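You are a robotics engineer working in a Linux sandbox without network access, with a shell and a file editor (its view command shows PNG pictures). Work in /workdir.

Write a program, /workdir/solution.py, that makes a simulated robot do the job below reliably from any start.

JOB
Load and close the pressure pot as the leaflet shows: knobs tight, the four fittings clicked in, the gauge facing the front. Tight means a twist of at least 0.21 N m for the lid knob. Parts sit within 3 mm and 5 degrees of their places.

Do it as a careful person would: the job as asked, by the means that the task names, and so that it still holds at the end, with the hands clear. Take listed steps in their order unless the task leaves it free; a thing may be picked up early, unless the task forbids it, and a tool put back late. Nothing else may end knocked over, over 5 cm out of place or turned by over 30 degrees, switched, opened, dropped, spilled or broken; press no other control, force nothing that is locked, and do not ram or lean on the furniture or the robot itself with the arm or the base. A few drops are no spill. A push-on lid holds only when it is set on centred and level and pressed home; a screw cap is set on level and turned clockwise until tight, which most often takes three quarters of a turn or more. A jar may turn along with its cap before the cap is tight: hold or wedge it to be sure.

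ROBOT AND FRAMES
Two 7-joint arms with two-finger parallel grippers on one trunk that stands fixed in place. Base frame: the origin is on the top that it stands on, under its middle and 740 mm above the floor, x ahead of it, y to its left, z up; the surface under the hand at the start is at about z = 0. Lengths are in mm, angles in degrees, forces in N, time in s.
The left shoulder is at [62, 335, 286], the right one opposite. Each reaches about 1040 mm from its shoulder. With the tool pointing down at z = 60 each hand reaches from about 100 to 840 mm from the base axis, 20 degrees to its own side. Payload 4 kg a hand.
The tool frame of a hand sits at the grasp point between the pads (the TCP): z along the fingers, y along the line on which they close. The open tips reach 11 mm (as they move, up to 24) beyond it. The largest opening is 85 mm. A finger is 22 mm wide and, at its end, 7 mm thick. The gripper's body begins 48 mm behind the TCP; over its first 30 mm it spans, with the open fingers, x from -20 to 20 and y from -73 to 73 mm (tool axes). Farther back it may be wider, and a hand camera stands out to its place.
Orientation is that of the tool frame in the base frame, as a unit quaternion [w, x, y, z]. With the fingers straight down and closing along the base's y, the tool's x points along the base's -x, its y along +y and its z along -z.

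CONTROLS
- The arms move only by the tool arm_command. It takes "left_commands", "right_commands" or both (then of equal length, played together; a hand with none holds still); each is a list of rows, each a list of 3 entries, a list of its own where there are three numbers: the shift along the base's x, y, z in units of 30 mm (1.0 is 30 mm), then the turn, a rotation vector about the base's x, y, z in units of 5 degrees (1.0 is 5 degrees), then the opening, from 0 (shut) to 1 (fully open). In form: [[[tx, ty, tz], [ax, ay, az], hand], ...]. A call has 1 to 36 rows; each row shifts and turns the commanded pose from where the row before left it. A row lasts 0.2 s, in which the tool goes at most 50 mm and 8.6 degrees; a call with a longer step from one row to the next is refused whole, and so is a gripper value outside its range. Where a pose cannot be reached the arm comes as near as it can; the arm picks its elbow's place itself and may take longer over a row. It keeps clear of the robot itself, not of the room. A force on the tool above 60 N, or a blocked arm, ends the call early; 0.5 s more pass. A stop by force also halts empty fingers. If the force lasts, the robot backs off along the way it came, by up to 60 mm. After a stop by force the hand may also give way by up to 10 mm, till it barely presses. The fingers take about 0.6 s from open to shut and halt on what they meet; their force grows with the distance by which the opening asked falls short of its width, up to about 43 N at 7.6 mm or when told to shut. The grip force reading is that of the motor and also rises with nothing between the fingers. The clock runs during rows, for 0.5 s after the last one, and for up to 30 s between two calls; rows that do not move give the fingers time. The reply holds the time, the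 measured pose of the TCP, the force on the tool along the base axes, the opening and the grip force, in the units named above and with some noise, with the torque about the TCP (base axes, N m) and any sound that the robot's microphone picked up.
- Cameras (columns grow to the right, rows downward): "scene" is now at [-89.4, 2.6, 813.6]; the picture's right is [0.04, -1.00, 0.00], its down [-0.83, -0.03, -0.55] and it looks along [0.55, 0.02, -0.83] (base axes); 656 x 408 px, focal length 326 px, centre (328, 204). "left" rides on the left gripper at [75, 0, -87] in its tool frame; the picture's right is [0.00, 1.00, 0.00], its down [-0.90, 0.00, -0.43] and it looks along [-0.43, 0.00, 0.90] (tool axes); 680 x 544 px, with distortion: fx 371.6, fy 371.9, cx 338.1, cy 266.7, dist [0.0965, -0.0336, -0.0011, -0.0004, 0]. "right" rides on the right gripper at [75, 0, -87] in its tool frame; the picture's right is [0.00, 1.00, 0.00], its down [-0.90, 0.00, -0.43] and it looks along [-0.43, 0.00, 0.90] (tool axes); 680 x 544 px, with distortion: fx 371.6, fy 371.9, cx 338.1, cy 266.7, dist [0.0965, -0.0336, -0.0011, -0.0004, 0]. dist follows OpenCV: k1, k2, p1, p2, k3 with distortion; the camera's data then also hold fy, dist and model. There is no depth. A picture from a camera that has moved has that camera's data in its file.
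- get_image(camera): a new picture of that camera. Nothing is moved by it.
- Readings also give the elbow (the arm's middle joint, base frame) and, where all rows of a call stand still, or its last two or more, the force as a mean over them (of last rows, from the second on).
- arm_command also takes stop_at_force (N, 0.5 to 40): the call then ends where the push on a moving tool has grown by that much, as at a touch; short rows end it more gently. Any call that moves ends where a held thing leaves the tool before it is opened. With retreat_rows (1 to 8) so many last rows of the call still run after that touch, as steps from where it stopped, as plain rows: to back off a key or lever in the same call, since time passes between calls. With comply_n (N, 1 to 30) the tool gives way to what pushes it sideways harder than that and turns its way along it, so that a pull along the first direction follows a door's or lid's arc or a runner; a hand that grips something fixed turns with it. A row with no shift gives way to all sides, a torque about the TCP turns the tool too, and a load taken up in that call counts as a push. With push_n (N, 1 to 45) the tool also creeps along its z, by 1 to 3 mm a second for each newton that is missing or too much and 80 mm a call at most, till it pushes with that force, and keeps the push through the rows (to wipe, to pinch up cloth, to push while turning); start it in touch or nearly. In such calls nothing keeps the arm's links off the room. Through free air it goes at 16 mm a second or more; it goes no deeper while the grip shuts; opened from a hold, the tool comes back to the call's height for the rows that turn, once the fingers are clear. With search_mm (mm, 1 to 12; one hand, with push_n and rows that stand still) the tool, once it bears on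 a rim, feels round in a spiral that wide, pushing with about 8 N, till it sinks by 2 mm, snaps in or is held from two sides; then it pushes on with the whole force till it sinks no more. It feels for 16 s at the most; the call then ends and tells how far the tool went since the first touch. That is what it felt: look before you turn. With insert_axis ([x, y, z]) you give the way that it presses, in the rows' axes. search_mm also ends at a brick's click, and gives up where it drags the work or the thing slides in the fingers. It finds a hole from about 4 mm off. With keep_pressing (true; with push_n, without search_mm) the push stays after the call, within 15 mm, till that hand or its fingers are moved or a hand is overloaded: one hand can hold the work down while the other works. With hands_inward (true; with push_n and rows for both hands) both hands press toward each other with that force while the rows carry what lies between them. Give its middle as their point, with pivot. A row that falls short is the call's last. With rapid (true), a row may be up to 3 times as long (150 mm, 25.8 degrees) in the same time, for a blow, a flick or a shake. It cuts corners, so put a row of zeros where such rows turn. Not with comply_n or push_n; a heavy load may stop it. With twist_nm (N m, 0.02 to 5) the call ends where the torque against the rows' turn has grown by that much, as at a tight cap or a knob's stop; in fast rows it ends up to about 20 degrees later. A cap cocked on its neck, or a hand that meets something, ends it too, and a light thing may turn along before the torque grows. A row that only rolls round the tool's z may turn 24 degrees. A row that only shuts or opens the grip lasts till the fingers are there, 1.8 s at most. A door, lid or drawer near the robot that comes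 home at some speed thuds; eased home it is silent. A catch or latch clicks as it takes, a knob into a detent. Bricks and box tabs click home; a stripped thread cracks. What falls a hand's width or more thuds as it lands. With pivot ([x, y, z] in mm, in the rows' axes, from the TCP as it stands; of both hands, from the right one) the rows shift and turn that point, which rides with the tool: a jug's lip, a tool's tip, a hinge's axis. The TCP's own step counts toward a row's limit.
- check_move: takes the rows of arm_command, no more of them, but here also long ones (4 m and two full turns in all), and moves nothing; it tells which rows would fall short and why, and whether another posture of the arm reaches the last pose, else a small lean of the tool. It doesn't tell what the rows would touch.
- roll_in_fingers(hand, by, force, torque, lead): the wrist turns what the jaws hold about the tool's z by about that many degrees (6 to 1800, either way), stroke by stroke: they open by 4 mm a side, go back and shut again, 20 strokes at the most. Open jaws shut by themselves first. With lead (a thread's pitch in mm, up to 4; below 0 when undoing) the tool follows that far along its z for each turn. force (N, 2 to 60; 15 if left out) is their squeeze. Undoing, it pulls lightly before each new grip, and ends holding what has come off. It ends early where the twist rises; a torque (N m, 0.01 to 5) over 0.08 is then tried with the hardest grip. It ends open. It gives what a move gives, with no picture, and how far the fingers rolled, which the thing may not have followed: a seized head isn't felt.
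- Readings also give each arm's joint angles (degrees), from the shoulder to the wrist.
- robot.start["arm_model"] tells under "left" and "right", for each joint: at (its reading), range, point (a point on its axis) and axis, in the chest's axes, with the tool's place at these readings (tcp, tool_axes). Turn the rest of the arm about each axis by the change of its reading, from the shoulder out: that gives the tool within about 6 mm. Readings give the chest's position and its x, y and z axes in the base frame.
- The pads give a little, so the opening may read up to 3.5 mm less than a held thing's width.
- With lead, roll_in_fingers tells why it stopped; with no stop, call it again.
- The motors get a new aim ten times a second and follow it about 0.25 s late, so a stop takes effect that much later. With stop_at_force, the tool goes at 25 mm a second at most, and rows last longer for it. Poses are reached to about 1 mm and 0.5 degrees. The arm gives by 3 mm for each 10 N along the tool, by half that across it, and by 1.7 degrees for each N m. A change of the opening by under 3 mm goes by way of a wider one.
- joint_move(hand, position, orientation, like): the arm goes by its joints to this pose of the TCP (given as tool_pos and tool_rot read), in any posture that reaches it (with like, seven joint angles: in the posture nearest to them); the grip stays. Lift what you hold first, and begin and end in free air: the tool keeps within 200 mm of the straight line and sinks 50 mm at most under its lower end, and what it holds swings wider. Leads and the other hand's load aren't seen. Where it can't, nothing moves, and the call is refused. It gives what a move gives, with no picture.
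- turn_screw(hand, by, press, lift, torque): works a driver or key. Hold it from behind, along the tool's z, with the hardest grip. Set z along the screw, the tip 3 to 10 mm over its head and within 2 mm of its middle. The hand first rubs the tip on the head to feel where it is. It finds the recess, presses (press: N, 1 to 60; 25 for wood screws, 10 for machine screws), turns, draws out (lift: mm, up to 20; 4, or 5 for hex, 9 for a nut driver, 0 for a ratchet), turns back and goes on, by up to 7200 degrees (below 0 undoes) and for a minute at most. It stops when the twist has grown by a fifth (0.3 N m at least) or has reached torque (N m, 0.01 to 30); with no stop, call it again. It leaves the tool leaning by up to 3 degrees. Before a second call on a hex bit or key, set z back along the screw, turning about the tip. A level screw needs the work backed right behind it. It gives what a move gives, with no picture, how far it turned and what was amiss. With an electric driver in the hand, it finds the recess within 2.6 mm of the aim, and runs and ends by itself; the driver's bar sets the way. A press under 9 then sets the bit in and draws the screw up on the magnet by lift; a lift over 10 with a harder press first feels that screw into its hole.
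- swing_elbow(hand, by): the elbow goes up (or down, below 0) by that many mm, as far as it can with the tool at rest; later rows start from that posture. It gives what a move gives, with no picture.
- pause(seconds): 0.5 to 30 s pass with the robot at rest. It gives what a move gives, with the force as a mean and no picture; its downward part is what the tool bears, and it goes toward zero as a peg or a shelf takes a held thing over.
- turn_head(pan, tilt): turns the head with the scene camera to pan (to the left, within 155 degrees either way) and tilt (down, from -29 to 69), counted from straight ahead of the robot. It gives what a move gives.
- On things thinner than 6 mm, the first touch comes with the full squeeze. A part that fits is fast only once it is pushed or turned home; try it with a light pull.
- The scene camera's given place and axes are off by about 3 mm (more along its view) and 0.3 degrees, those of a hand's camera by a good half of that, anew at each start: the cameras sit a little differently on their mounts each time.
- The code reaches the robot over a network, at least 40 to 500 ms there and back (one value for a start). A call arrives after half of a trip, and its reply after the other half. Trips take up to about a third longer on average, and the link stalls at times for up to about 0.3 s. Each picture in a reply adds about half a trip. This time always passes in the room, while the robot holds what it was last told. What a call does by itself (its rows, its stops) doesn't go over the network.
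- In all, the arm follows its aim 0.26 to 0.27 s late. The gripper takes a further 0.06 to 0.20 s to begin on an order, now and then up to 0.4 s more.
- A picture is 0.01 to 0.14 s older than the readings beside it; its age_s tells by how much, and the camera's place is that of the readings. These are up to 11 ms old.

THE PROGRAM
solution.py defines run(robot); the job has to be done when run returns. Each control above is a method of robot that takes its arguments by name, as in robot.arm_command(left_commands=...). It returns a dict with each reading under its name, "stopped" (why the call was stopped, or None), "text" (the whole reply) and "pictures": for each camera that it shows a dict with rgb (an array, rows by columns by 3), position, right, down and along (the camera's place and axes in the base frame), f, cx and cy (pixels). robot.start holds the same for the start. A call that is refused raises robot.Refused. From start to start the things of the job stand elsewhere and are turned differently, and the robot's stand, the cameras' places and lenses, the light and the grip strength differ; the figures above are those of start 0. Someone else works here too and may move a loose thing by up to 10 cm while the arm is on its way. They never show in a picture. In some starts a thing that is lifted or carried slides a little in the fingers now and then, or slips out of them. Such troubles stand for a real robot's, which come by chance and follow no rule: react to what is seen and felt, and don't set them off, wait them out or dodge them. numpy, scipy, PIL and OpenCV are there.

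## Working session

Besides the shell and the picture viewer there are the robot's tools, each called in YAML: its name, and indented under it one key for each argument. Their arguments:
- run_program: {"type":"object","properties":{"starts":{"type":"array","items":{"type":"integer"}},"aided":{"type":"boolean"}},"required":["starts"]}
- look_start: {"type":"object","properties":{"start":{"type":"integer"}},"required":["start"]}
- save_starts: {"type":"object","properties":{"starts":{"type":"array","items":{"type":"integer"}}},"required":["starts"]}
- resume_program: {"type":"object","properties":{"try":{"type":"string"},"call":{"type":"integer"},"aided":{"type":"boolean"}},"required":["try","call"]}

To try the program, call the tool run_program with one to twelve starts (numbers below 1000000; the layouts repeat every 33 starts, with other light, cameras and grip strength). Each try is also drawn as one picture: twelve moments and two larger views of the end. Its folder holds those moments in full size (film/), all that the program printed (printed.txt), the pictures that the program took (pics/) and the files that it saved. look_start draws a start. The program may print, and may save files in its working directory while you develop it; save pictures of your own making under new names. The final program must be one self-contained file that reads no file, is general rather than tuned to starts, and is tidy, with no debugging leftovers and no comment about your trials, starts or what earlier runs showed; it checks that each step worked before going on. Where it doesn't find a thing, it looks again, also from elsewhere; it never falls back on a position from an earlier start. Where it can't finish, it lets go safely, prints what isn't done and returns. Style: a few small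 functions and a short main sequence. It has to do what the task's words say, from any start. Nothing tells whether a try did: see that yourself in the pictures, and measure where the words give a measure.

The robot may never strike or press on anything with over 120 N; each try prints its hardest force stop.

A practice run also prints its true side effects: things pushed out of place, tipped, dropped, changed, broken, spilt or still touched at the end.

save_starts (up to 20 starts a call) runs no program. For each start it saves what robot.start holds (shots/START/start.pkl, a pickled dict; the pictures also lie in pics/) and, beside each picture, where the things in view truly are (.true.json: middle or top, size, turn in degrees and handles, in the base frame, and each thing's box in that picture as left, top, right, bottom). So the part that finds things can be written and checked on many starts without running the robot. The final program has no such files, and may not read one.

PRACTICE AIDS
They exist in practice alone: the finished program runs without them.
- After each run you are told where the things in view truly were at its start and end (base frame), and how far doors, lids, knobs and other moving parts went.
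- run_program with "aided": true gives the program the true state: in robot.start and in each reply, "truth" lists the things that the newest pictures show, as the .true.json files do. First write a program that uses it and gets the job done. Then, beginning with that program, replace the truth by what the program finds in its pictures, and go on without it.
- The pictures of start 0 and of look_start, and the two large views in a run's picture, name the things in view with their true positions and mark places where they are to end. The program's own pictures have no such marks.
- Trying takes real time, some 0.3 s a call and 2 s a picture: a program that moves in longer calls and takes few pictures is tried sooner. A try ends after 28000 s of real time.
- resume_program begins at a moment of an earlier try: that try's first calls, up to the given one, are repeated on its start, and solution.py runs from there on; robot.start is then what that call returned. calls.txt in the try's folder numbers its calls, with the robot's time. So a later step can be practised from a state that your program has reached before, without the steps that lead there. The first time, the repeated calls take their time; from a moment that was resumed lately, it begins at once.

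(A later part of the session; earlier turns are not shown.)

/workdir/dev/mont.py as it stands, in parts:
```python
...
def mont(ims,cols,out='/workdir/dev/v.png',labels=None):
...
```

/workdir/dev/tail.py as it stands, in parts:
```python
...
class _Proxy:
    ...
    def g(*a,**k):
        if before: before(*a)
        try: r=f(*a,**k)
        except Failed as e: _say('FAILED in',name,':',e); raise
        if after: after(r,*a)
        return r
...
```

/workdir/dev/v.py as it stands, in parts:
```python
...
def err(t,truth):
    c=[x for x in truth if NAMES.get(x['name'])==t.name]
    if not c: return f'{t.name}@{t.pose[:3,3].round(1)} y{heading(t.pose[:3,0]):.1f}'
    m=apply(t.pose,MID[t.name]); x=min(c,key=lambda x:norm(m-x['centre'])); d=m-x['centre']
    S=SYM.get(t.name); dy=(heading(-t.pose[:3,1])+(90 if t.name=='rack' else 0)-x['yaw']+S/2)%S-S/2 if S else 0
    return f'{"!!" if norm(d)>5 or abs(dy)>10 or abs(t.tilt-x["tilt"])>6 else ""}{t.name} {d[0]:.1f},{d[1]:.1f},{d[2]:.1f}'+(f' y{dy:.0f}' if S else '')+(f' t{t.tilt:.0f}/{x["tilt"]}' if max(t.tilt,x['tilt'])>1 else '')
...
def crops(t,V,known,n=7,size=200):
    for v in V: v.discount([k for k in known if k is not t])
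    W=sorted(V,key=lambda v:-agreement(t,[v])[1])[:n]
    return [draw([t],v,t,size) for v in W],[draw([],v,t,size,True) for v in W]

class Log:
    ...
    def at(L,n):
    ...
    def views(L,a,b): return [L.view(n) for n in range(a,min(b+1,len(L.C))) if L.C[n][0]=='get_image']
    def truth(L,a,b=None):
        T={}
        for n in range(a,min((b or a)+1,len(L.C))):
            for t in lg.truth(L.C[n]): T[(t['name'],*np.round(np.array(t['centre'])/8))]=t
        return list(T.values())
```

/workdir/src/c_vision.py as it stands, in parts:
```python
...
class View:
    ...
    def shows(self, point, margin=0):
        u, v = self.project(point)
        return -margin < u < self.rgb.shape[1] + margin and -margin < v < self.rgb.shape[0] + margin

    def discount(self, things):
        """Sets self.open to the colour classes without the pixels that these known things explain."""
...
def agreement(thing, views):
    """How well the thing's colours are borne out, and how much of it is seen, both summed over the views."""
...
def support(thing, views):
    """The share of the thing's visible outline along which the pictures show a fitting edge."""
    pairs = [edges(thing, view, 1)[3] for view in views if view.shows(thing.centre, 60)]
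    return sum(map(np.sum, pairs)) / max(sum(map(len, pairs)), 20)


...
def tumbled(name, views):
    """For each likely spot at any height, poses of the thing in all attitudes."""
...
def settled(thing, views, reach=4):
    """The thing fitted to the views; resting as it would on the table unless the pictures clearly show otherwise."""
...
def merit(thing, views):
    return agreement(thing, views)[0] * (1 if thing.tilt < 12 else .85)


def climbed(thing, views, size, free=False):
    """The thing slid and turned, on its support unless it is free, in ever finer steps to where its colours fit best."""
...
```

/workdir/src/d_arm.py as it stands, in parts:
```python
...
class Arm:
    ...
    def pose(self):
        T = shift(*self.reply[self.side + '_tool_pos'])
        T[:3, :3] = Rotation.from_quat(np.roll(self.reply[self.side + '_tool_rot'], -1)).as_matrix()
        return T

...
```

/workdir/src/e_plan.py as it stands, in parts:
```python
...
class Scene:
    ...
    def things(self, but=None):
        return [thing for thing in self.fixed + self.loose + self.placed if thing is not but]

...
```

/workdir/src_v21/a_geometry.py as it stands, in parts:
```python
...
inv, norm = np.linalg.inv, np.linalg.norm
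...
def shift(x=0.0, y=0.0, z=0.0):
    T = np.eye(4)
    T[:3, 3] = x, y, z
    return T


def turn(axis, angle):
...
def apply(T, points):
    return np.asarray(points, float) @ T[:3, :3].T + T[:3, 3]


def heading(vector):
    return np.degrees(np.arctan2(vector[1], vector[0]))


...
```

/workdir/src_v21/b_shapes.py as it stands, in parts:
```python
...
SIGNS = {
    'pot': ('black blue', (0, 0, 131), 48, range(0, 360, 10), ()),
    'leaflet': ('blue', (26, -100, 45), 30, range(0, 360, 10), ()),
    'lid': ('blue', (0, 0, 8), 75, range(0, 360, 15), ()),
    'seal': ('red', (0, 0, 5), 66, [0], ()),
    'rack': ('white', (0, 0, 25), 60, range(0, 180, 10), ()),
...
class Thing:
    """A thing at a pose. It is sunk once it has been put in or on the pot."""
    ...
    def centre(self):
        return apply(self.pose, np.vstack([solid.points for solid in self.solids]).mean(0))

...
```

```bash
cd /workdir/dev; cat > t42.py <<'E'
from v import *
L=Log(22,42); n=len(L.C)-1; sc=L.at(n); V=L.views(n-110,n)[-26:]; T=L.truth(V[0].n,n); name='regulator'
print([t for t in T if 'regul' in t['name']])
known=[t for t in sc.things() if not(t in sc.loose and t.name==name)]
for v in V: v.discount(known)
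G=list(tumbled(name,V)); print([ (apply(g[0].pose,SIGNS[name][1]).round(),round(max(merit(t,V) for t in g),1)) for g in G if g])
t=max((t for g in G for t in g),key=lambda t:merit(t,V)); print(err(t,T),agreement(t,V))
t=climbed(t,V,30,True); print(err(t,T),agreement(t,V),support(t,V))
t=settled(t,V); print(err(t,T),agreement(t,V),support(t,V))
a,b=crops(t,V,known,7); mont(a+b,7)
E
python t42.py
```

```text
[{'name': 'air regulator', 'centre': [556.0, 130.0, 27.0], 'size': [26.0, 26.0, 52.0], 'yaw': 155.0, 'tilt': 150, 'foot_top_z': [-3.0, 56.0]}]
[(array([555., 141.,  10.]), np.float64(-0.5)), (array([1005., -636.,   10.]), np.float64(0.2)), (array([ 975., -612.,   25.]), np.float64(0.3)), (array([ 636., -354.,   25.]), np.float64(0.4)), (array([ 618., -339.,   40.]), np.float64(0.4)), (array([ 624., -342.,   40.]), np.float64(0.4)), (array([ 648., -144.,   55.]), np.float64(0.3)), (array([ 906., -564.,   55.]), np.float64(0.3)), (array([ 876., -540.,   70.]), np.float64(0.2)), (array([ 636., -132.,   70.]), np.float64(0.3)), (array([ 843., -513.,   85.]), np.float64(0.2)), (array([ 624., -117.,   85.]), np.float64(0.1)), (array([ 810., -486.,  100.]), np.float64(0.2)), (array([ 624., -105.,  100.]), np.float64(0.1)), (array([ 780., -462.,  115.]), np.float64(0.2)), (array([ 780., -459.,  115.]), np.float64(0.2)), (array([ 747., -435.,  130.]), np.float64(0.2)), (array([ 780., -447.,  130.]), np.float64(0.1)), (array([ 720., -405.,  145.]), np.float64(0.2)), (array([ 657., -381.,  145.]), np.float64(-0.0)), (array([ 684., -387.,  160.]), np.float64(0.3)), (array([ 684., -384.,  160.]), np.float64(0.3)), (array([ 648., -354.,  175.]), np.float64(-0.0)), (array([282., 828., 175.]), np.float64(0.1)), (array([519., 840., 190.]), np.float64(0.4)), (array([519., 843., 190.]),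 np.float64(0.4)), (array([510., 804., 205.]), np.float64(0.4)), (array([288., 759., 205.]), np.float64(0.1))]
!!regulator -40.9,689.4,173.0 t73/150 [0.5 0.5]
!!regulator -40.9,689.4,173.0 t73/150 [0.5 0.5] 0.3
!!regulator -39.2,686.4,172.9 t72/150 [0.4 0.4] 0.35
```

View /workdir/dev/v.png

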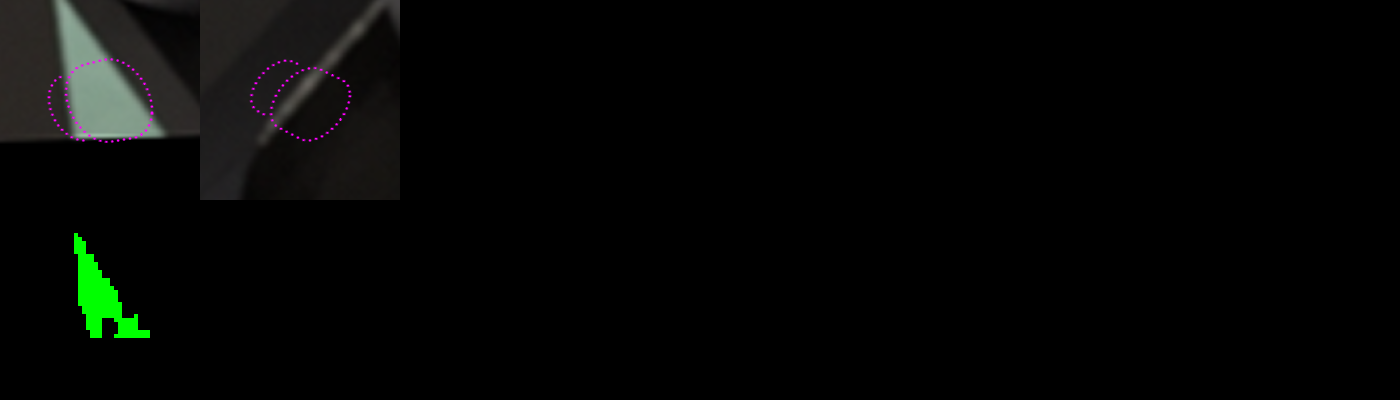

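```bash
cd /workdir/dev; cat >> t42.py <<'E'
print([(k.name,k.centre.round()) for k in known if norm(k.centre[:2]-[556,130])<150])
c=np.array([556,130,27.]); t=max((Thing(name,shift(*c)@turn('z',y)@turn('y',150)@shift(z=-26)) for y in range(0,360,10)),key=lambda t:merit(t,V)); print(heading(t.pose[:3,2]),agreement(t,V),support(t,V),[agreement(t,[v]).round(1) for v in V if v.shows(c)])
a,b=crops(t,V,known,7); mont(a+b,7)
E
sed -i '/^G=list/,/^a,b=crops(t,V,known,7); mont(a+b,7)$/d' t42.py; python t42.py
```

```text
[{'name': 'air regulator', 'centre': [556.0, 130.0, 27.0], 'size': [26.0, 26.0, 52.0], 'yaw': 155.0, 'tilt': 150, 'foot_top_z': [-3.0, 56.0]}]
[('knob', array([447.,  43., 161.]))]
70.0 [ 5.2 13.6] 0.6715302491103203 [array([0., 1.]), array([0.6, 1. ]), array([0.6, 1. ]), array([0.5, 1. ]), array([0.1, 1. ]), array([-0. ,  0.3]), array([0.3, 0.6]), array([0.4, 1. ]), array([0.6, 1. ]), array([0.1, 0.6]), array([0.8, 1. ]), array([-0. ,  0.1]), array([-0. ,  0.1]), array([0.5, 1. ]), array([0.2, 1. ]), array([0.5, 1. ]), array([0., 1.])]
```

View /workdir/dev/v.png

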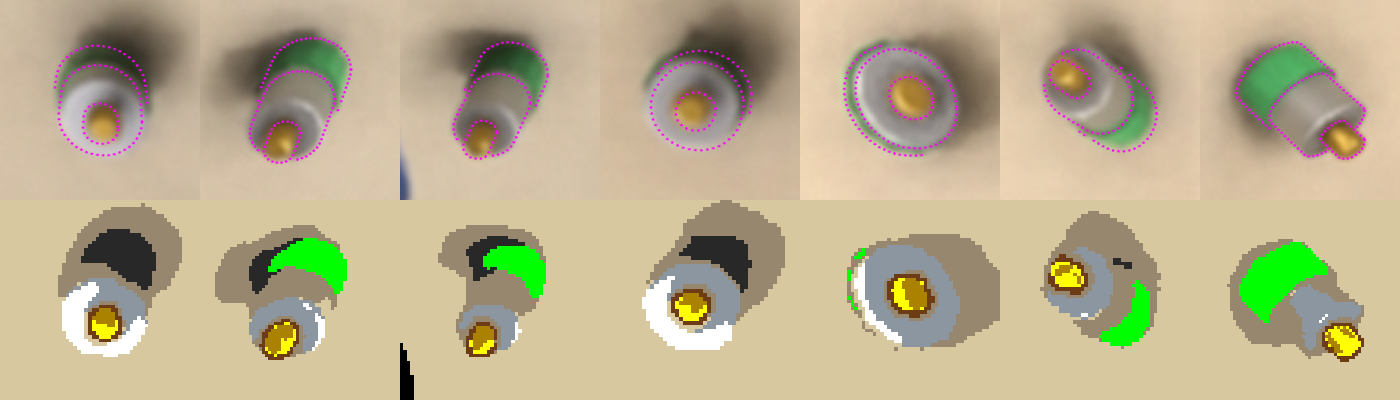

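```bash
cd /workdir && wc -l src/*.py && cat src/a_geometry.py src/b_shapes.py
```

```text
   60 src/a_geometry.py
  195 src/b_shapes.py
  321 src/c_vision.py
  167 src/d_arm.py
  248 src/e_plan.py
  355 src/f_job.py
 1346 total
"""Loads and closes the pressure pot. Lengths in mm, angles in degrees, poses as 4x4 matrices in the base frame."""
import contextlib
import itertools
from dataclasses import dataclass

import cv2
import numpy as np
from scipy.optimize import least_squares
from scipy.spatial import ConvexHull
from scipy.spatial.transform import Rotation

inv, norm = np.linalg.inv, np.linalg.norm


# ---------------------------------------------------------------- poses

def shift(x=0.0, y=0.0, z=0.0):
    T = np.eye(4)
    T[:3, 3] = x, y, z
    return T


def turn(axis, angle):
    i, j = {'x': (1, 2), 'y': (2, 0), 'z': (0, 1)}[axis]
    T = np.eye(4)
    T[i, i] = T[j, j] = np.cos(np.radians(angle))
    T[j, i] = np.sin(np.radians(angle))
    T[i, j] = -T[j, i]
    return T


def motion(step):
    """The pose for a shift (first three numbers) and a rotation vector (last three)."""
    T = shift(*step[:3])
    T[:3, :3] = cv2.Rodrigues(np.radians(np.asarray(step[3:], float)))[0]
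    return T


def difference(a, b):
    """The shift and the rotation vector, in base axes, that take pose a to pose b."""
    return np.r_[b[:3, 3] - a[:3, 3], Rotation.from_matrix(b[:3, :3] @ a[:3, :3].T).as_rotvec(degrees=True)]


def nudged(T, step):
    """Pose T shifted and turned about its own origin, in base axes."""
    return shift(*T[:3, 3]) @ motion(step) @ shift(*-T[:3, 3]) @ T


def apply(T, points):
    return np.asarray(points, float) @ T[:3, :3].T + T[:3, 3]


def heading(vector):
    return np.degrees(np.arctan2(vector[1], vector[0]))


def angle_between(a, b):
    return np.degrees(np.arccos(np.clip(a @ b / norm(a) / norm(b), -1, 1)))


# ---------------------------------------------------------------- shapes

COLOURS = 'unseen blue green crimson red orange yellow brass wood black white grey shade table'.split()
PALE = ' white grey shade table'
PLAIN = PALE + ' black blue'


class Solid:
    """A convex piece of a thing. Its look is 'expected colours / tolerated colours'."""

    def __init__(self, look, points, facing=None):
        self.look, self.points, self.facing = look, np.array(points, float), facing
        expected, tolerated = (part.split() for part in look.split('/'))
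        self.match = np.array([0] + [1 if c in expected else 0 if c in tolerated else -1 for c in COLOURS[1:]])

    def placed(self, T):
        return Solid(self.look, apply(T, self.points), None if self.facing is None else T[:3, :3] @ self.facing)


def circle(r, at=(0, 0), n=32):
    a = np.linspace(0, 2 * np.pi, n, endpoint=False)
    return np.c_[r * np.cos(a), r * np.sin(a)] + at


def rectangle(a, b, chamfer=0, at=(0, 0)):
    corner = (a, b - chamfer), (a - chamfer, b)
    return np.array([(i * x, j * y) for i in (-1, 1) for j in (-1, 1) for x, y in corner]) + at


def prism(look, outline, *heights):
    return Solid(look, [(x, y, z) for z in heights for x, y in outline])


def lathe(look, *profile, at=(0, 0)):
    return Solid(look, [(x, y, z) for z, r in profile for x, y in circle(r, at)])


def rod(look, r, bottom, top, at=(0, 0)):
    return lathe(look, (bottom, r), (top, r), at=at)


def cap(look, r, bottom, top, chamfer):
    return lathe(look, (bottom, r), (top - chamfer, r), (top, r - chamfer))


def stem(r):
    return lathe(BRASS + ' shade', (0, r - 1.2), (1.5, r), (12, r))


def face(look, outline, z):
    """A flat marking, seen from above only."""
    return Solid(look, [(x, y, z) for x, y in outline], np.array([0.0, 0.0, 1.0]))


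def surface(solids, spacing):
    """Points all over the solids, about this far apart."""
    found = []
    for points in (solid.points for solid in solids if solid.facing is None):
        for a, b, c in points[ConvexHull(points).simplices]:
            n = int(max(norm(b - a), norm(c - a)) / spacing) + 1
            u, v = np.tril_indices(n + 1)
            found.append(a + np.outer(n - u, b - a) / n + np.outer(v, c - a) / n)
    found = np.vstack(found)
    return found[np.unique(np.round(found / spacing) @ [1, 1e3, 1e6], return_index=True)[1]]


def corners(boxes):
    return np.reshape(boxes, (-1, 3, 2))[:, range(3), list(itertools.product((0, 1), repeat=3))].reshape(-1, 3)


STUDS = [78 * turn('z', a)[:2, 0] for a in (180, 70, -70)]
SOCKETS = {'regulator': (-23, 32.8), 'valve': (-23, -32.8), 'gauge': (40, 0)}
DIAL = shift(z=46) @ turn('y', -90)
LOBES = circle(16.5 + 1.5 * np.cos(np.linspace(0, 12 * np.pi, 48, endpoint=False)), n=48)
STEEL, BRASS, HOLE = 'grey white /', 'brass yellow / wood orange black', '/ wood brass yellow' + PLAIN

# The front of the pot and of the lid, and the face of the gauge, look along their own -x.
SHAPES = {
    'robot': [rod('/' + PLAIN, 48, 0, 130), rod('/' + PLAIN, 25, 130, 800, (-45, 0))]
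             + [rod('/' + PLAIN, 50, 0, 340, (60, y)) for y in (-330, 330)],
    'pot': [prism('blue / grey black white', rectangle(75, 75, 10), 0, 8), rod('/' + PLAIN, 52, 8, 118)]
           + [prism(STEEL, [(60, -14), (60, 14), (87, 10), (87, -10)], 116, 128).placed(turn('z', heading(s)))
              for s in STUDS]
           + [rod(STEEL, 65.6, 118, 128), rod('white grey /', 52, 128, 131.5), face('black blue / grey', circle(48), 131.5)]
           + [rod('grey white / black shade', 4, 128, 160.5, s) for s in STUDS],
    'leaflet': [prism('/' + PLAIN, rectangle(92, 200, at=(102, 0)), 0, 3)]
               + [solid.placed(turn('y', -60)) for solid in (prism('/' + PLAIN, rectangle(50, 210, at=(52, 0)), -3, 0),
                                                             prism('/' + PLAIN, rectangle(100, 210, at=(202, 0)), -3, 0),
                                                             face('white grey /' + PLAIN, rectangle(50, 210, at=(52, 0)), 0),
                                                             face('blue / black', rectangle(29, 30, at=(52, -100)), .1))],
    'block': [prism('/' + PALE, rectangle(28, 28, 5), 0, 86), face('white / grey', rectangle(28, 28, 5), 86),
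              face('black shade / grey yellow brass', circle(12.5), 86)],
    'rack': [prism('/' + PALE, rectangle(88, 28, 7), 0, 25), face('white / grey', rectangle(88, 28, 7), 25)],
    'stand': [rod('black / grey', 32, 0, 6), rod('/' + PALE, 8, 6, 140)],
    'bottle': [rod('/ orange brass yellow wood' + PALE, 28, 0, 70), lathe('white / grey table shade', (70, 28), (81, 28), (95, 16)),
               rod('white / grey table shade', 16, 95, 113), face('black grey shade /', circle(13), 113)],
    'strainer': [rod('black shade grey / blue', 11.5, 0, 83), rod('yellow / brass wood', 16.6, 83, 95),
                 face('/ black yellow brass wood', circle(12), 95)],
    'seal': [prism('red / orange crimson', [r * turn('z', a + b)[:2, 0] for r in (53, 63) for b in (0, 7.5, 15)], 0, 7)
             for a in range(0, 360, 15)],
    'lid': [prism('blue / white grey', np.vstack([circle(66, n=48)] + [circle(13, s) for s in STUDS]), 0, 8)]
           + [face(HOLE, circle(5, s), 8) for s in STUDS]
           + [rod(BRASS + ' grey shade', r, 8, 22, at) for r, at in zip((10.5, 11, 10), SOCKETS.values())]
           + [rod('grey white / blue black', 13, 8, 38)],
    'knob': [rod('brass yellow wood / black orange shade', 9, 0, 9),
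             Solid('black / grey wood', [(s * x, s * y, z) for z, s in ((9, .85), (11, 1), (20, 1), (23, .85)) for x, y in LOBES])],
    'tube': [rod('/ blue' + PALE, 3, 0, 128), rod(BRASS, 9.5, 128, 136), cap('orange / red brass wood black', 8, 136, 156, 1.5)],
    'regulator': [stem(4.5), rod('shade grey /' + PLAIN, 11, 12, 32), cap('green / black', 12.8, 32, 52, 2)],
    'valve': [stem(5.5), rod(BRASS, 10, 12, 40), cap('crimson red / black', 7.7, 40, 48, 1)],
    'gauge': [stem(3.5), prism(BRASS, rectangle(7, 7), 12, 25),
              rod('black / grey', 21.5, -11, 11).placed(DIAL), face('white grey / table shade', circle(18.5), 11).placed(DIAL)],
}
VERTICES = {name: np.vstack([s.points for s in solids]) for name, solids in SHAPES.items()}
SURFACES = {name: surface(solids, {'robot': 15, 'leaflet': 10, 'pot': 5, 'lid': 5}.get(name, 3.5)) for name, solids in SHAPES.items()}
SURFACES['pot'] = SURFACES['pot'][norm(SURFACES['pot'][:, :2], axis=1) > 47]

# How each thing is searched for: the colours, place and radius of its most telling patch; the turns about its
# own z that look different; the ways, other than upright, in which it may lie (axis, tilt and turn about its z).
SIGNS = {
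    'pot': ('black blue', (0, 0, 131), 48, range(0, 360, 10), ()),
    'leaflet': ('blue', (26, -100, 45), 30, range(0, 360, 10), ()),
    'lid': ('blue', (0, 0, 8), 75, range(0, 360, 15), ()),
    'seal': ('red', (0, 0, 5), 66, [0], ()),
    'rack': ('white', (0, 0, 25), 60, range(0, 180, 10), ()),
    'block': ('white', (0, 0, 86), 30, range(0, 90, 15), ()),
    'bottle': ('white grey', (0, 0, 90), 26, [0], [('y', 90)]),
    'stand': ('black', (0, 0, 6), 32, [0], ()),
    'strainer': ('yellow', (0, 0, 90), 17, [0], [('y', 86)]),
    'tube': ('orange', (0, 0, 148), 9, [0], [('y', 87)]),
    'regulator': ('green', (0, 0, 43), 13, [0], [('y', 88)]),
    'valve': ('crimson red', (0, 0, 45), 8, [0], [('y', 90)]),
    'gauge': ('black white', (0, 0, 46), 20, range(0, 360, 20), [('y', 83), ('y', -83), ('x', 65), ('x', -65)]),
    'knob': ('black', (0, 0, 17), 17, range(0, 60, 20), [('y', 58, 30), ('y', 90, 30), ('y', 180)]),
}
FIXTURES = 'pot', 'leaflet', 'rack', 'block', 'stand'
HOLDER_HEIGHT = {'tube': 12, 'seal': 12, 'lid': 6}
HIDDEN_WHEN_SUNK = {'bottle': 2, 'strainer': 1, 'tube': 1, 'regulator': 1, 'valve': 1, 'gauge': 1}


@dataclass(eq=False)
class Thing:
    """A thing at a pose. It is sunk once it has been put in or on the pot."""
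    name: str
    pose: np.ndarray
    sunk: bool = False

    def at(self, pose):
        return Thing(self.name, pose, self.sunk)

    @property
    def solids(self):
        return SHAPES[self.name][HIDDEN_WHEN_SUNK.get(self.name, 0) * self.sunk:]

    @property
    def points(self):
        return apply(self.pose, VERTICES[self.name])

    @property
    def surface(self):
        return apply(self.pose, SURFACES[self.name])

    @property
    def centre(self):
        return apply(self.pose, np.vstack([solid.points for solid in self.solids]).mean(0))

    @property
    def bottom(self):
        return self.points[:, 2].min()

    @property
    def tilt(self):
        return angle_between(self.pose[:3, 2], np.array([0, 0, 1]))


def rests(name):
    """The thing as it may stand or lie on the level z = 0."""
    yield Thing(name, np.eye(4))
    for axis, tilt, *spin in SIGNS[name][4]:
        pose = turn(axis, tilt) @ turn('z', sum(spin))
        yield Thing(name, shift(z=-Thing(name, pose).bottom) @ pose)


def tip_reach(width):
    """How far the finger tips stand beyond the TCP at this opening."""
    return np.sqrt(57.15 ** 2 - (min(width, 85) / 2 - 6) ** 2) - 33


def finger_boxes(width):
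    """Boxes (x0, x1, y0, y1, z0, z1 in the tool frame) round both fingers, the links and the palm."""
    y, z = width / 2, tip_reach(width)
    half = [(-11, 11, y, y + 7, z - 38, z), (-11, 11, y, y + 13, z - 38, z - 7), (-19, 19, y, y + 27, z - 56, z - 34),
            (-19, 19, min(y, 20), min(y + 45, 73), -48, min(z - 48, -30))]
    return half + [(a, b, -d, -c, e, f) for a, b, c, d, e, f in half] + [(-20, 20, -62 - y / 4, 62 + y / 4, -92, -48)]
```

```bash
cd /workdir && cat src/c_vision.py
```

```text
# ---------------------------------------------------------------- seeing

CAMERA = np.array([75, 0, -87])
MOUNT = shift(*CAMERA) @ turn('y', -25.5) @ turn('z', 90)
LEVELS = 0, 13, 122, 143
ATTITUDES = [motion(np.r_[0, 0, 0, each]) @ turn('x', 11) @ turn('y', 7) for each in Rotation.create_group('I').as_rotvec(degrees=True)]


def colour_classes(rgb):
    """The index in COLOURS of each pixel, with the table's beige as the reference for light and colour cast."""
    samples = rgb[::6, ::6].reshape(-1, 3) + 1.0
    warm, gold = np.log(samples[:, :2] / samples[:, 1:]).T
    beige = (samples.min(1) > 45) & (samples.max(1) < 254) & (abs(warm - .11) < .14) & (abs(gold - .26) < .16)
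    table = np.array([175, 158, 130])
    if beige.sum() > 50:
        table = np.median(samples[beige & (abs(gold - np.percentile(gold[beige], 85, method='lower')) < .045)], 0)
    r, g, b = np.log(cv2.GaussianBlur(rgb, (0, 0), .7) * np.float32([200, 182, 145] / table) + 8).transpose(2, 0, 1)
    light, warm, gold = (r + g + b) / 3, r - g, g - b
    tests = [(warm + gold < -.22) & (gold < -.07), (warm < -.17) & (gold > .15), (warm > .42) & (gold < .15),
             (warm > .42) & (gold < .47), warm > .42, (gold > .55) & (warm < .23), gold > .55, (gold > .3) & (warm > .13),
             light < 4.4, (gold < .16) & (light > 5.1), gold < .16, light < 4.95]
    return np.select(tests, np.arange(1, 13), 13).astype(np.uint8)


def fill(canvas, uv, value):
    cv2.fillConvexPoly(canvas, cv2.convexHull(np.int32(uv * 16 + .5)), value, cv2.LINE_8, 4)


class View:
    """An undistorted picture of a hand camera. The pixels of the hand itself count as unseen."""

    def __init__(self, picture, arm):
        self.arm, self.tool = arm, arm.pose
        self.K = np.array([[picture['f'], 0, picture['cx']], [0, picture['fy'], picture['cy']], [0, 0, 1]])
        self.adjust()
        maps = cv2.initUndistortRectifyMap(self.K, np.array(picture['dist']), None, self.K, picture['rgb'].shape[1::-1], cv2.CV_32FC1)
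        self.rgb = cv2.remap(picture['rgb'], *maps, cv2.INTER_CUBIC)
        self.classes = cv2.remap(colour_classes(picture['rgb']), *maps, cv2.INTER_NEAREST)
        hand = np.zeros_like(self.classes)
        for box in finger_boxes(arm.width) + [(-32, 32, -38, 38, -92, -48)]:
            fill(hand, self.project(apply(self.tool, corners(box))), 1)
        dark = np.isin(self.classes, [COLOURS.index(c) for c in ('black', 'grey', 'shade')])
        self.classes[cv2.dilate(np.uint8(dark) & cv2.dilate(hand, np.ones((11, 11))), None) > 0] = 0
        self.open = self.classes

    def adjust(self):
        self.pose = self.tool @ self.arm.mount
        self.matrix = self.K @ inv(self.pose)[:3]

    def project(self, points):
        p = points @ self.matrix[:, :3].T + self.matrix[:, 3]
        return p[..., :2] / np.maximum(p[..., 2:], 4)

    def layers(self, thing):
        """The thing's solids with their pixels, the hindmost first."""
        eye = apply(inv(thing.pose), self.pose[:3, 3])
        shown = [s for s in thing.solids if s.facing is None or (eye - s.points[0]) @ s.facing > 0]
        shown.sort(key=lambda s: -abs(s.points[:, 2].mean() - eye[2]))
        return [(s, self.project(apply(thing.pose, s.points))) for s in shown]

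    def shows(self, point, margin=0):
        u, v = self.project(point)
        return -margin < u < self.rgb.shape[1] + margin and -margin < v < self.rgb.shape[0] + margin

    def discount(self, things):
        """Sets self.open to the colour classes without the pixels that these known things explain."""
        self.open = self.classes.copy()
        for solid, uv in (layer for thing in things for layer in self.layers(thing)):
            low, high = np.clip([uv.min(0) - 2, uv.max(0) + 3], 0, self.rgb.shape[1::-1]).astype(int)
            part = self.open[low[1]:high[1], low[0]:high[0]]
            if part.size:
                mask = np.zeros_like(part)
                fill(mask, uv - low, 1)
                part[(cv2.dilate(mask, None) > 0) & (solid.match[part] >= 0)] = 0


def agreement(thing, views):
    """How well the thing's colours are borne out, and how much of it is seen, both summed over the views."""
    total, centre = np.zeros(2), thing.centre
    for view in (v for v in views if v.shows(centre, 60)):
        layers = view.layers(thing)
        every = np.vstack([uv for _, uv in layers])
        low, scale = every.min(0), 56 / np.ptp(every, axis=0).max()
        seen = cv2.warpAffine(view.open, np.c_[scale * np.eye(2), 8 - scale * low], (72, 72), flags=cv2.INTER_NEAREST)
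        label = np.zeros_like(seen)
        for k, (_, uv) in enumerate(layers, 1):
            fill(label, (uv - low) * scale + 8, k)
        match = np.array([np.zeros(len(COLOURS))] + [s.match for s, _ in layers])
        telling = (match.max(1) > 0)[label]
        around = seen[(cv2.dilate(label, None, iterations=6) > 0) & (cv2.dilate(label, None, iterations=2) == 0)]
        clutter = np.mean((around > 0) & (around < COLOURS.index('shade')) & (around != COLOURS.index('wood')))
        score, share = np.array([match[label, seen].sum(), np.sum(telling & (seen > 0))]) / max(telling.sum(), 50)
        total += max(score - clutter * share * (not thing.sunk), -share / 4), share
    return total


def outline(thing, view):
    """Points on the thing's visible edges: each with its place on the thing, outward normal, inner and outer match."""
    layers, label, found = view.layers(thing), np.zeros_like(view.open), []
    spacing = np.clip(np.ptp(np.vstack([uv for _, uv in layers]), axis=0).max() / 40, 1.5, 5)
    for k, (solid, uv) in enumerate(layers, 1):
        fill(label, uv, k)
        a = cv2.convexHull(np.float32(uv), returnPoints=False)[:, 0]
        b = np.roll(a, -1)
        length = norm(uv[b] - uv[a], axis=1) + 1e-9
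        at = np.interp(np.arange(0, length.sum(), max(spacing, length.sum() / 400)), np.r_[0, length.cumsum()], np.arange(len(a) + 1))
        e = np.minimum(at.astype(int), len(a) - 1)
        points = solid.points[a[e]] + (solid.points[b[e]] - solid.points[a[e]]) * (at - e)[:, None]
        found.append((points, (uv[b] - uv[a])[e, ::-1] * [1, -1] / length[e, None], np.full(len(e), k)))
    points, normals, k = (np.concatenate(column) for column in zip(*found))
    uv = view.project(apply(thing.pose, points))
    inner, outer = sample(label, uv[:, None] + normals[:, None] * [[-1.2], [2]], cv2.INTER_NEAREST).T
    looks = np.array([''] + [s.look for s, _ in layers])
    match = np.array([np.zeros(len(COLOURS))] + [s.match for s, _ in layers])
    keep = (inner == k) & (outer < k) & (looks[outer] != looks[k]) & (np.maximum(match[k], match[outer]).max(1) > 0)
    return points[keep], normals[keep], match[k[keep]], match[outer[keep]]


def sample(image, uv, how):
    return cv2.remap(image, np.float32(uv), None, how)


def edges(thing, view, reach):
    """Pairs the thing's outline with the picture's edges within reach (mm): points, normals, pixels, weights, reach."""
    points, normals, inner, outer = outline(thing, view)
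    if not len(points):
        return points, normals, normals, np.zeros(0), 1
    doubt = .3 if reach > 1 else 1
    reach = np.clip(reach * view.K[0, 0] / norm(thing.centre - view.pose[:3, 3]), 2, 45)
    s = np.arange(-round(reach) - 2, round(reach) + 2.1, .5)
    line = view.project(apply(thing.pose, points))[:, None] + normals[:, None] * s[:, None]
    colour = sum(sample(view.rgb, line + k * normals[:, None, ::-1] * [1, -1], cv2.INTER_CUBIC) / 3 for k in (-1, 0, 1))
    slope = np.pad(norm(colour[:, 2:] - colour[:, :-2], axis=2), ((0, 0), (1, 1)))
    seen, rows = sample(view.open, line, cv2.INTER_NEAREST), np.arange(len(points))
    inside, outside = seen[:, :-8], seen[:, 8:]
    fits = (np.array([.03, .5, 1])[inner[rows[:, None], inside].astype(int) + 1] * (inside > 0)
            * np.array([.1, 1, 1])[outer[rows[:, None], outside].astype(int) + 1]
            * np.where(inner[rows[:, None], outside] > 0, .3, 1) * np.where(outside > 0, 1, doubt))
    before, here, after = slope[:, 3:-5], slope[:, 4:-4], slope[:, 5:-3]
    merit = fits * np.sqrt(here) * (here >= np.maximum(before, after)) * (here > 8) * np.exp(-(s[4:-4] / reach) ** 2)
    best = rows, merit.argmax(1)
    offset = .25 * (before[best] - after[best]) / np.minimum(before[best] - 2 * here[best] + after[best], -1e-6)
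    pixels = line[:, 4:-4][best] + normals * np.clip(offset, -.25, .25)[:, None]
    keep = seen[:, len(s) // 2 - 3] > 0
    return points[keep], normals[keep], pixels[keep], (fits[best] * (merit[best] > .6))[keep], reach


def misfit(pose, view, pairs):
    points, normals, pixels, weights, reach = pairs
    return np.sum((view.project(apply(pose, points)) - pixels) * normals, 1) * np.sqrt(weights) * 4 / reach


def support(thing, views):
    """The share of the thing's visible outline along which the pictures show a fitting edge."""
    pairs = [edges(thing, view, 1)[3] for view in views if view.shows(thing.centre, 60)]
    return sum(map(np.sum, pairs)) / max(sum(map(len, pairs)), 20)


def fitted(thing, views, spread, reaches=(4, 2, 1), about=None):
    """The thing moved onto its edges. spread: how far it may be off in each shift and turn of the frame 'about'."""
    about = shift(*thing.centre) if about is None else about
    views, local, x = [v for v in views if v.shows(thing.centre, 60)], inv(about) @ thing.pose, np.zeros(6)
    for reach in reaches:
        pairs = [edges(thing.at(about @ motion(x * spread) @ local), view, reach) for view in views]

        def residuals(x):
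            return np.concatenate([misfit(about @ motion(x * spread) @ local, *each) for each in zip(views, pairs)] + [x])

        x = least_squares(residuals, x, loss=cauchy_but_last(6), max_nfev=10, ftol=1e-3).x
    return thing.at(about @ motion(x * spread) @ local)


def calibrate(arms, views, pot):
    """Finds together where exactly the pot is and how each camera sits on its mount."""
    spread, x, guess = np.r_[10, 10, .01, .01, .01, 5, ([1.7] * 3 + [.17] * 3) * len(arms)], np.zeros(6 + 6 * len(arms)), pot.pose

    def adopt(x):
        step, *mounts = (x * spread).reshape(-1, 6)
        pot.pose = guess @ motion(step)
        for arm, mount in zip(arms, mounts):
            arm.mount = MOUNT @ motion(mount)
        for view in views:
            view.adjust()

    def residuals(x):
        adopt(x)
        return np.concatenate([misfit(pot.pose, *each) for each in zip(views, pairs)] + [x])

    for reach in (7, 4, 2, 1, 1):
        pairs = [edges(pot, view, reach) for view in views]
        adopt(x := least_squares(residuals, x, loss=cauchy_but_last(len(x)), max_nfev=10).x)


def cauchy_but_last(n):
    """A robust loss for least_squares that leaves its last n residuals, the priors, quadratic."""
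    def loss(z):
        rho = np.array([np.log1p(z), 1 / (1 + z), np.zeros_like(z)])
        rho[:2, -n:] = z[-n:], np.ones(n)
        return rho
    return loss


def votes(views, colours, height, caution=.7):
    """The cells of a level plane, and for each the share of the views that see one of these colours there."""
    grid, size = np.array([[3.0, 0, -150], [0, 3, -870], [0, 0, height], [0, 0, 1]]), (410, 580)
    wanted = np.float32([c in colours.split() for c in COLOURS])
    seen = [cv2.warpPerspective(v.open, v.matrix @ grid, size, flags=cv2.INTER_NEAREST | cv2.WARP_INVERSE_MAP) for v in views]
    cells = np.dstack(np.meshgrid(*map(np.arange, size), 1)) @ grid[:3].T
    return cells, sum(wanted[s] for s in seen) / (sum(np.float32(s > 0) for s in seen) + caution)


def patches(views, colours, height, radius):
    """The few points of a level plane where the views most agree on a patch of these colours and this radius."""
    cells, share = votes(views, colours, height, .7 + len(views) / 10)
    n = round(radius / 2)
    distance = 3 * np.hypot(*np.ogrid[-n:n + 1, -n:n + 1])
    core, rim = distance <= radius, (distance > radius) & (distance <= 1.5 * radius)
    response = cv2.filter2D(share ** 2, -1, core / core.sum() - rim / rim.sum())
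    peaks = (response == cv2.dilate(response, np.ones((n + 1, n + 1)))) & (response > max(.007, response.max() / 5))
    return cells[peaks][np.argsort(-response[peaks])[:8]]


def guesses(name, views, level):
    """For each way the thing may lie on a surface at this level, and each likely spot, the poses to try there."""
    colours, sign, radius, yaws, _ = SIGNS[name]
    for rest in rests(name):
        pose = shift(z=level + HOLDER_HEIGHT.get(name, 0) * (rest.tilt < 1)) @ rest.pose
        x, y, z = apply(pose, sign)
        for spot in patches(views, colours, z, radius):
            yield [rest.at(shift(*spot[:2]) @ turn('z', yaw) @ shift(-x, -y) @ pose)
                   for yaw in (range(0, 360, 20) if 1 < rest.tilt < 179 else yaws)]


def tumbled(name, views):
    """For each likely spot at any height, poses of the thing in all attitudes."""
    colours, sign, radius, *_ = SIGNS[name]
    for height in range(10, 220, 15):
        for spot in patches(views, colours, height, radius)[:2]:
            things = [Thing(name, shift(*spot) @ attitude @ shift(*-np.array(sign))) for attitude in ATTITUDES]
            yield [thing for thing in things if thing.bottom > -15]


def settled(thing, views, reach=4):
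    """The thing fitted to the views; resting as it would on the table unless the pictures clearly show otherwise."""
    name, reaches = thing.name, np.geomspace(reach, 1, 4 + int(reach / 10))
    if name in FIXTURES:
        return fitted(thing, views, (50, 50, .01, .01, .01, 20), reaches)
    free = fitted(thing, views, (20, 20, 4, 5, 5, 20), reaches)
    if name == 'gauge':
        rolls = [free.at(free.pose @ DIAL @ turn('z', angle) @ inv(DIAL)) for angle in range(20, 350, 10)]
        rolled = max(rolls, key=lambda thing: agreement(thing, views)[0] - (thing.bottom < -4))
        free = max(free, fitted(rolled, views, (20, 20, 4, 5, 5, 20), reaches), key=lambda thing: evidence(thing, views))
    rest = min(rests(name), key=lambda rest: abs(rest.tilt - free.tilt))
    askew, lying = abs(rest.tilt - free.tilt), 1 < rest.tilt < 179
    if askew > {'lid': 1.5, 'seal': 3}.get(name, 40) or (name == 'gauge' and lying):
        return free
    rest.pose = turn('z', heading(free.pose[:3, 2 * lying])) @ rest.pose
    rest.pose[:3, 3] += apply(free.pose, SIGNS[name][1]) - apply(rest.pose, SIGNS[name][1])
    rest = fitted(rest, views, (20, 20, 4, .01, .01, 20), reaches[1:])
    for level in (0, 12) if name in HOLDER_HEIGHT else (0,):
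        if -5 < rest.bottom - level < 2.5:
            rest = fitted(rest.at(shift(z=level - rest.bottom) @ rest.pose), views, (20, 20, .01, .01, .01, 20), reaches[1:])
    return free if askew > 4 and evidence(free, views) > 1.15 * evidence(rest, views) else rest


def evidence(thing, views):
    return merit(thing, views) * support(thing, views)


def confirmed(thing, views):
    """Whether colours and edges bear the thing out, in more than one view."""
    score, seen = agreement(thing, views)
    return seen > 1.1 and score > .3 * seen and support(thing, views) > (.25 if thing.name == 'pot' else .4)


def refuted(thing, views, share=.3):
    score, seen = agreement(thing, views)
    return seen > .4 * min(len(views), 2) and score < share * seen


def merit(thing, views):
    return agreement(thing, views)[0] * (1 if thing.tilt < 12 else .85)


def climbed(thing, views, size, free=False):
    """The thing slid and turned, on its support unless it is free, in ever finer steps to where its colours fit best."""
    best = merit(thing, views)
    for step in size / np.array([6, 12, 24]):
        frame = shift(*thing.centre) @ turn('z', heading(thing.pose[:3, 1]))
        steps = np.diag([step] * 3 + [(120 if free else 60) * step / size] * 3)[list(range(6)) if free else [0, 1, 5]]
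        for move in [frame @ motion(sign * each) @ inv(frame) for each in steps for sign in (1, -1)] * 2:
            while (score := merit(trial := thing.at(move @ thing.pose), views)) > best + .005:
                thing, best = trial, score
    return thing


def best_fit(groups, views, free=False):
    """The best of groups of guessed poses after fitting, or None if the pictures bear none of them out."""
    leaders = []
    for group in groups:
        scores = np.array([merit(thing, views) for thing in group])
        tops = (scores >= np.roll(scores, 1)) & (scores >= np.roll(scores, -1))
        leaders += [(scores[i], group[i]) for i in np.argsort(-scores) if tops[i]][:3]
    leaders.sort(key=lambda leader: -leader[0])
    fits = []
    for score, thing in leaders[:6]:
        size = np.ptp(VERTICES[thing.name][:, :2], axis=0).max()
        if score > leaders[0][0] / 3:
            fits.append(settled(climbed(thing, views, np.clip(size, 30, 200), free), views, max(size / 16, 4)))
    return max((thing for thing in fits if confirmed(thing, views)), key=lambda thing: evidence(thing, views), default=None)


def find(name, views, known, anywhere=False, hints=()):
    """Searches the views for a thing that is none of the known ones: resting on the table, or anywhere and anyhow."""
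    for view in views:
        view.discount(known)
    groups = [group for level in (LEVELS if anywhere else [0]) for group in guesses(name, views, level)]
    found = [best_fit(groups + [[hint] for hint in hints], views), anywhere and best_fit(tumbled(name, views), views, True)]
    return max(filter(None, found), key=lambda thing: evidence(thing, views), default=None)
```

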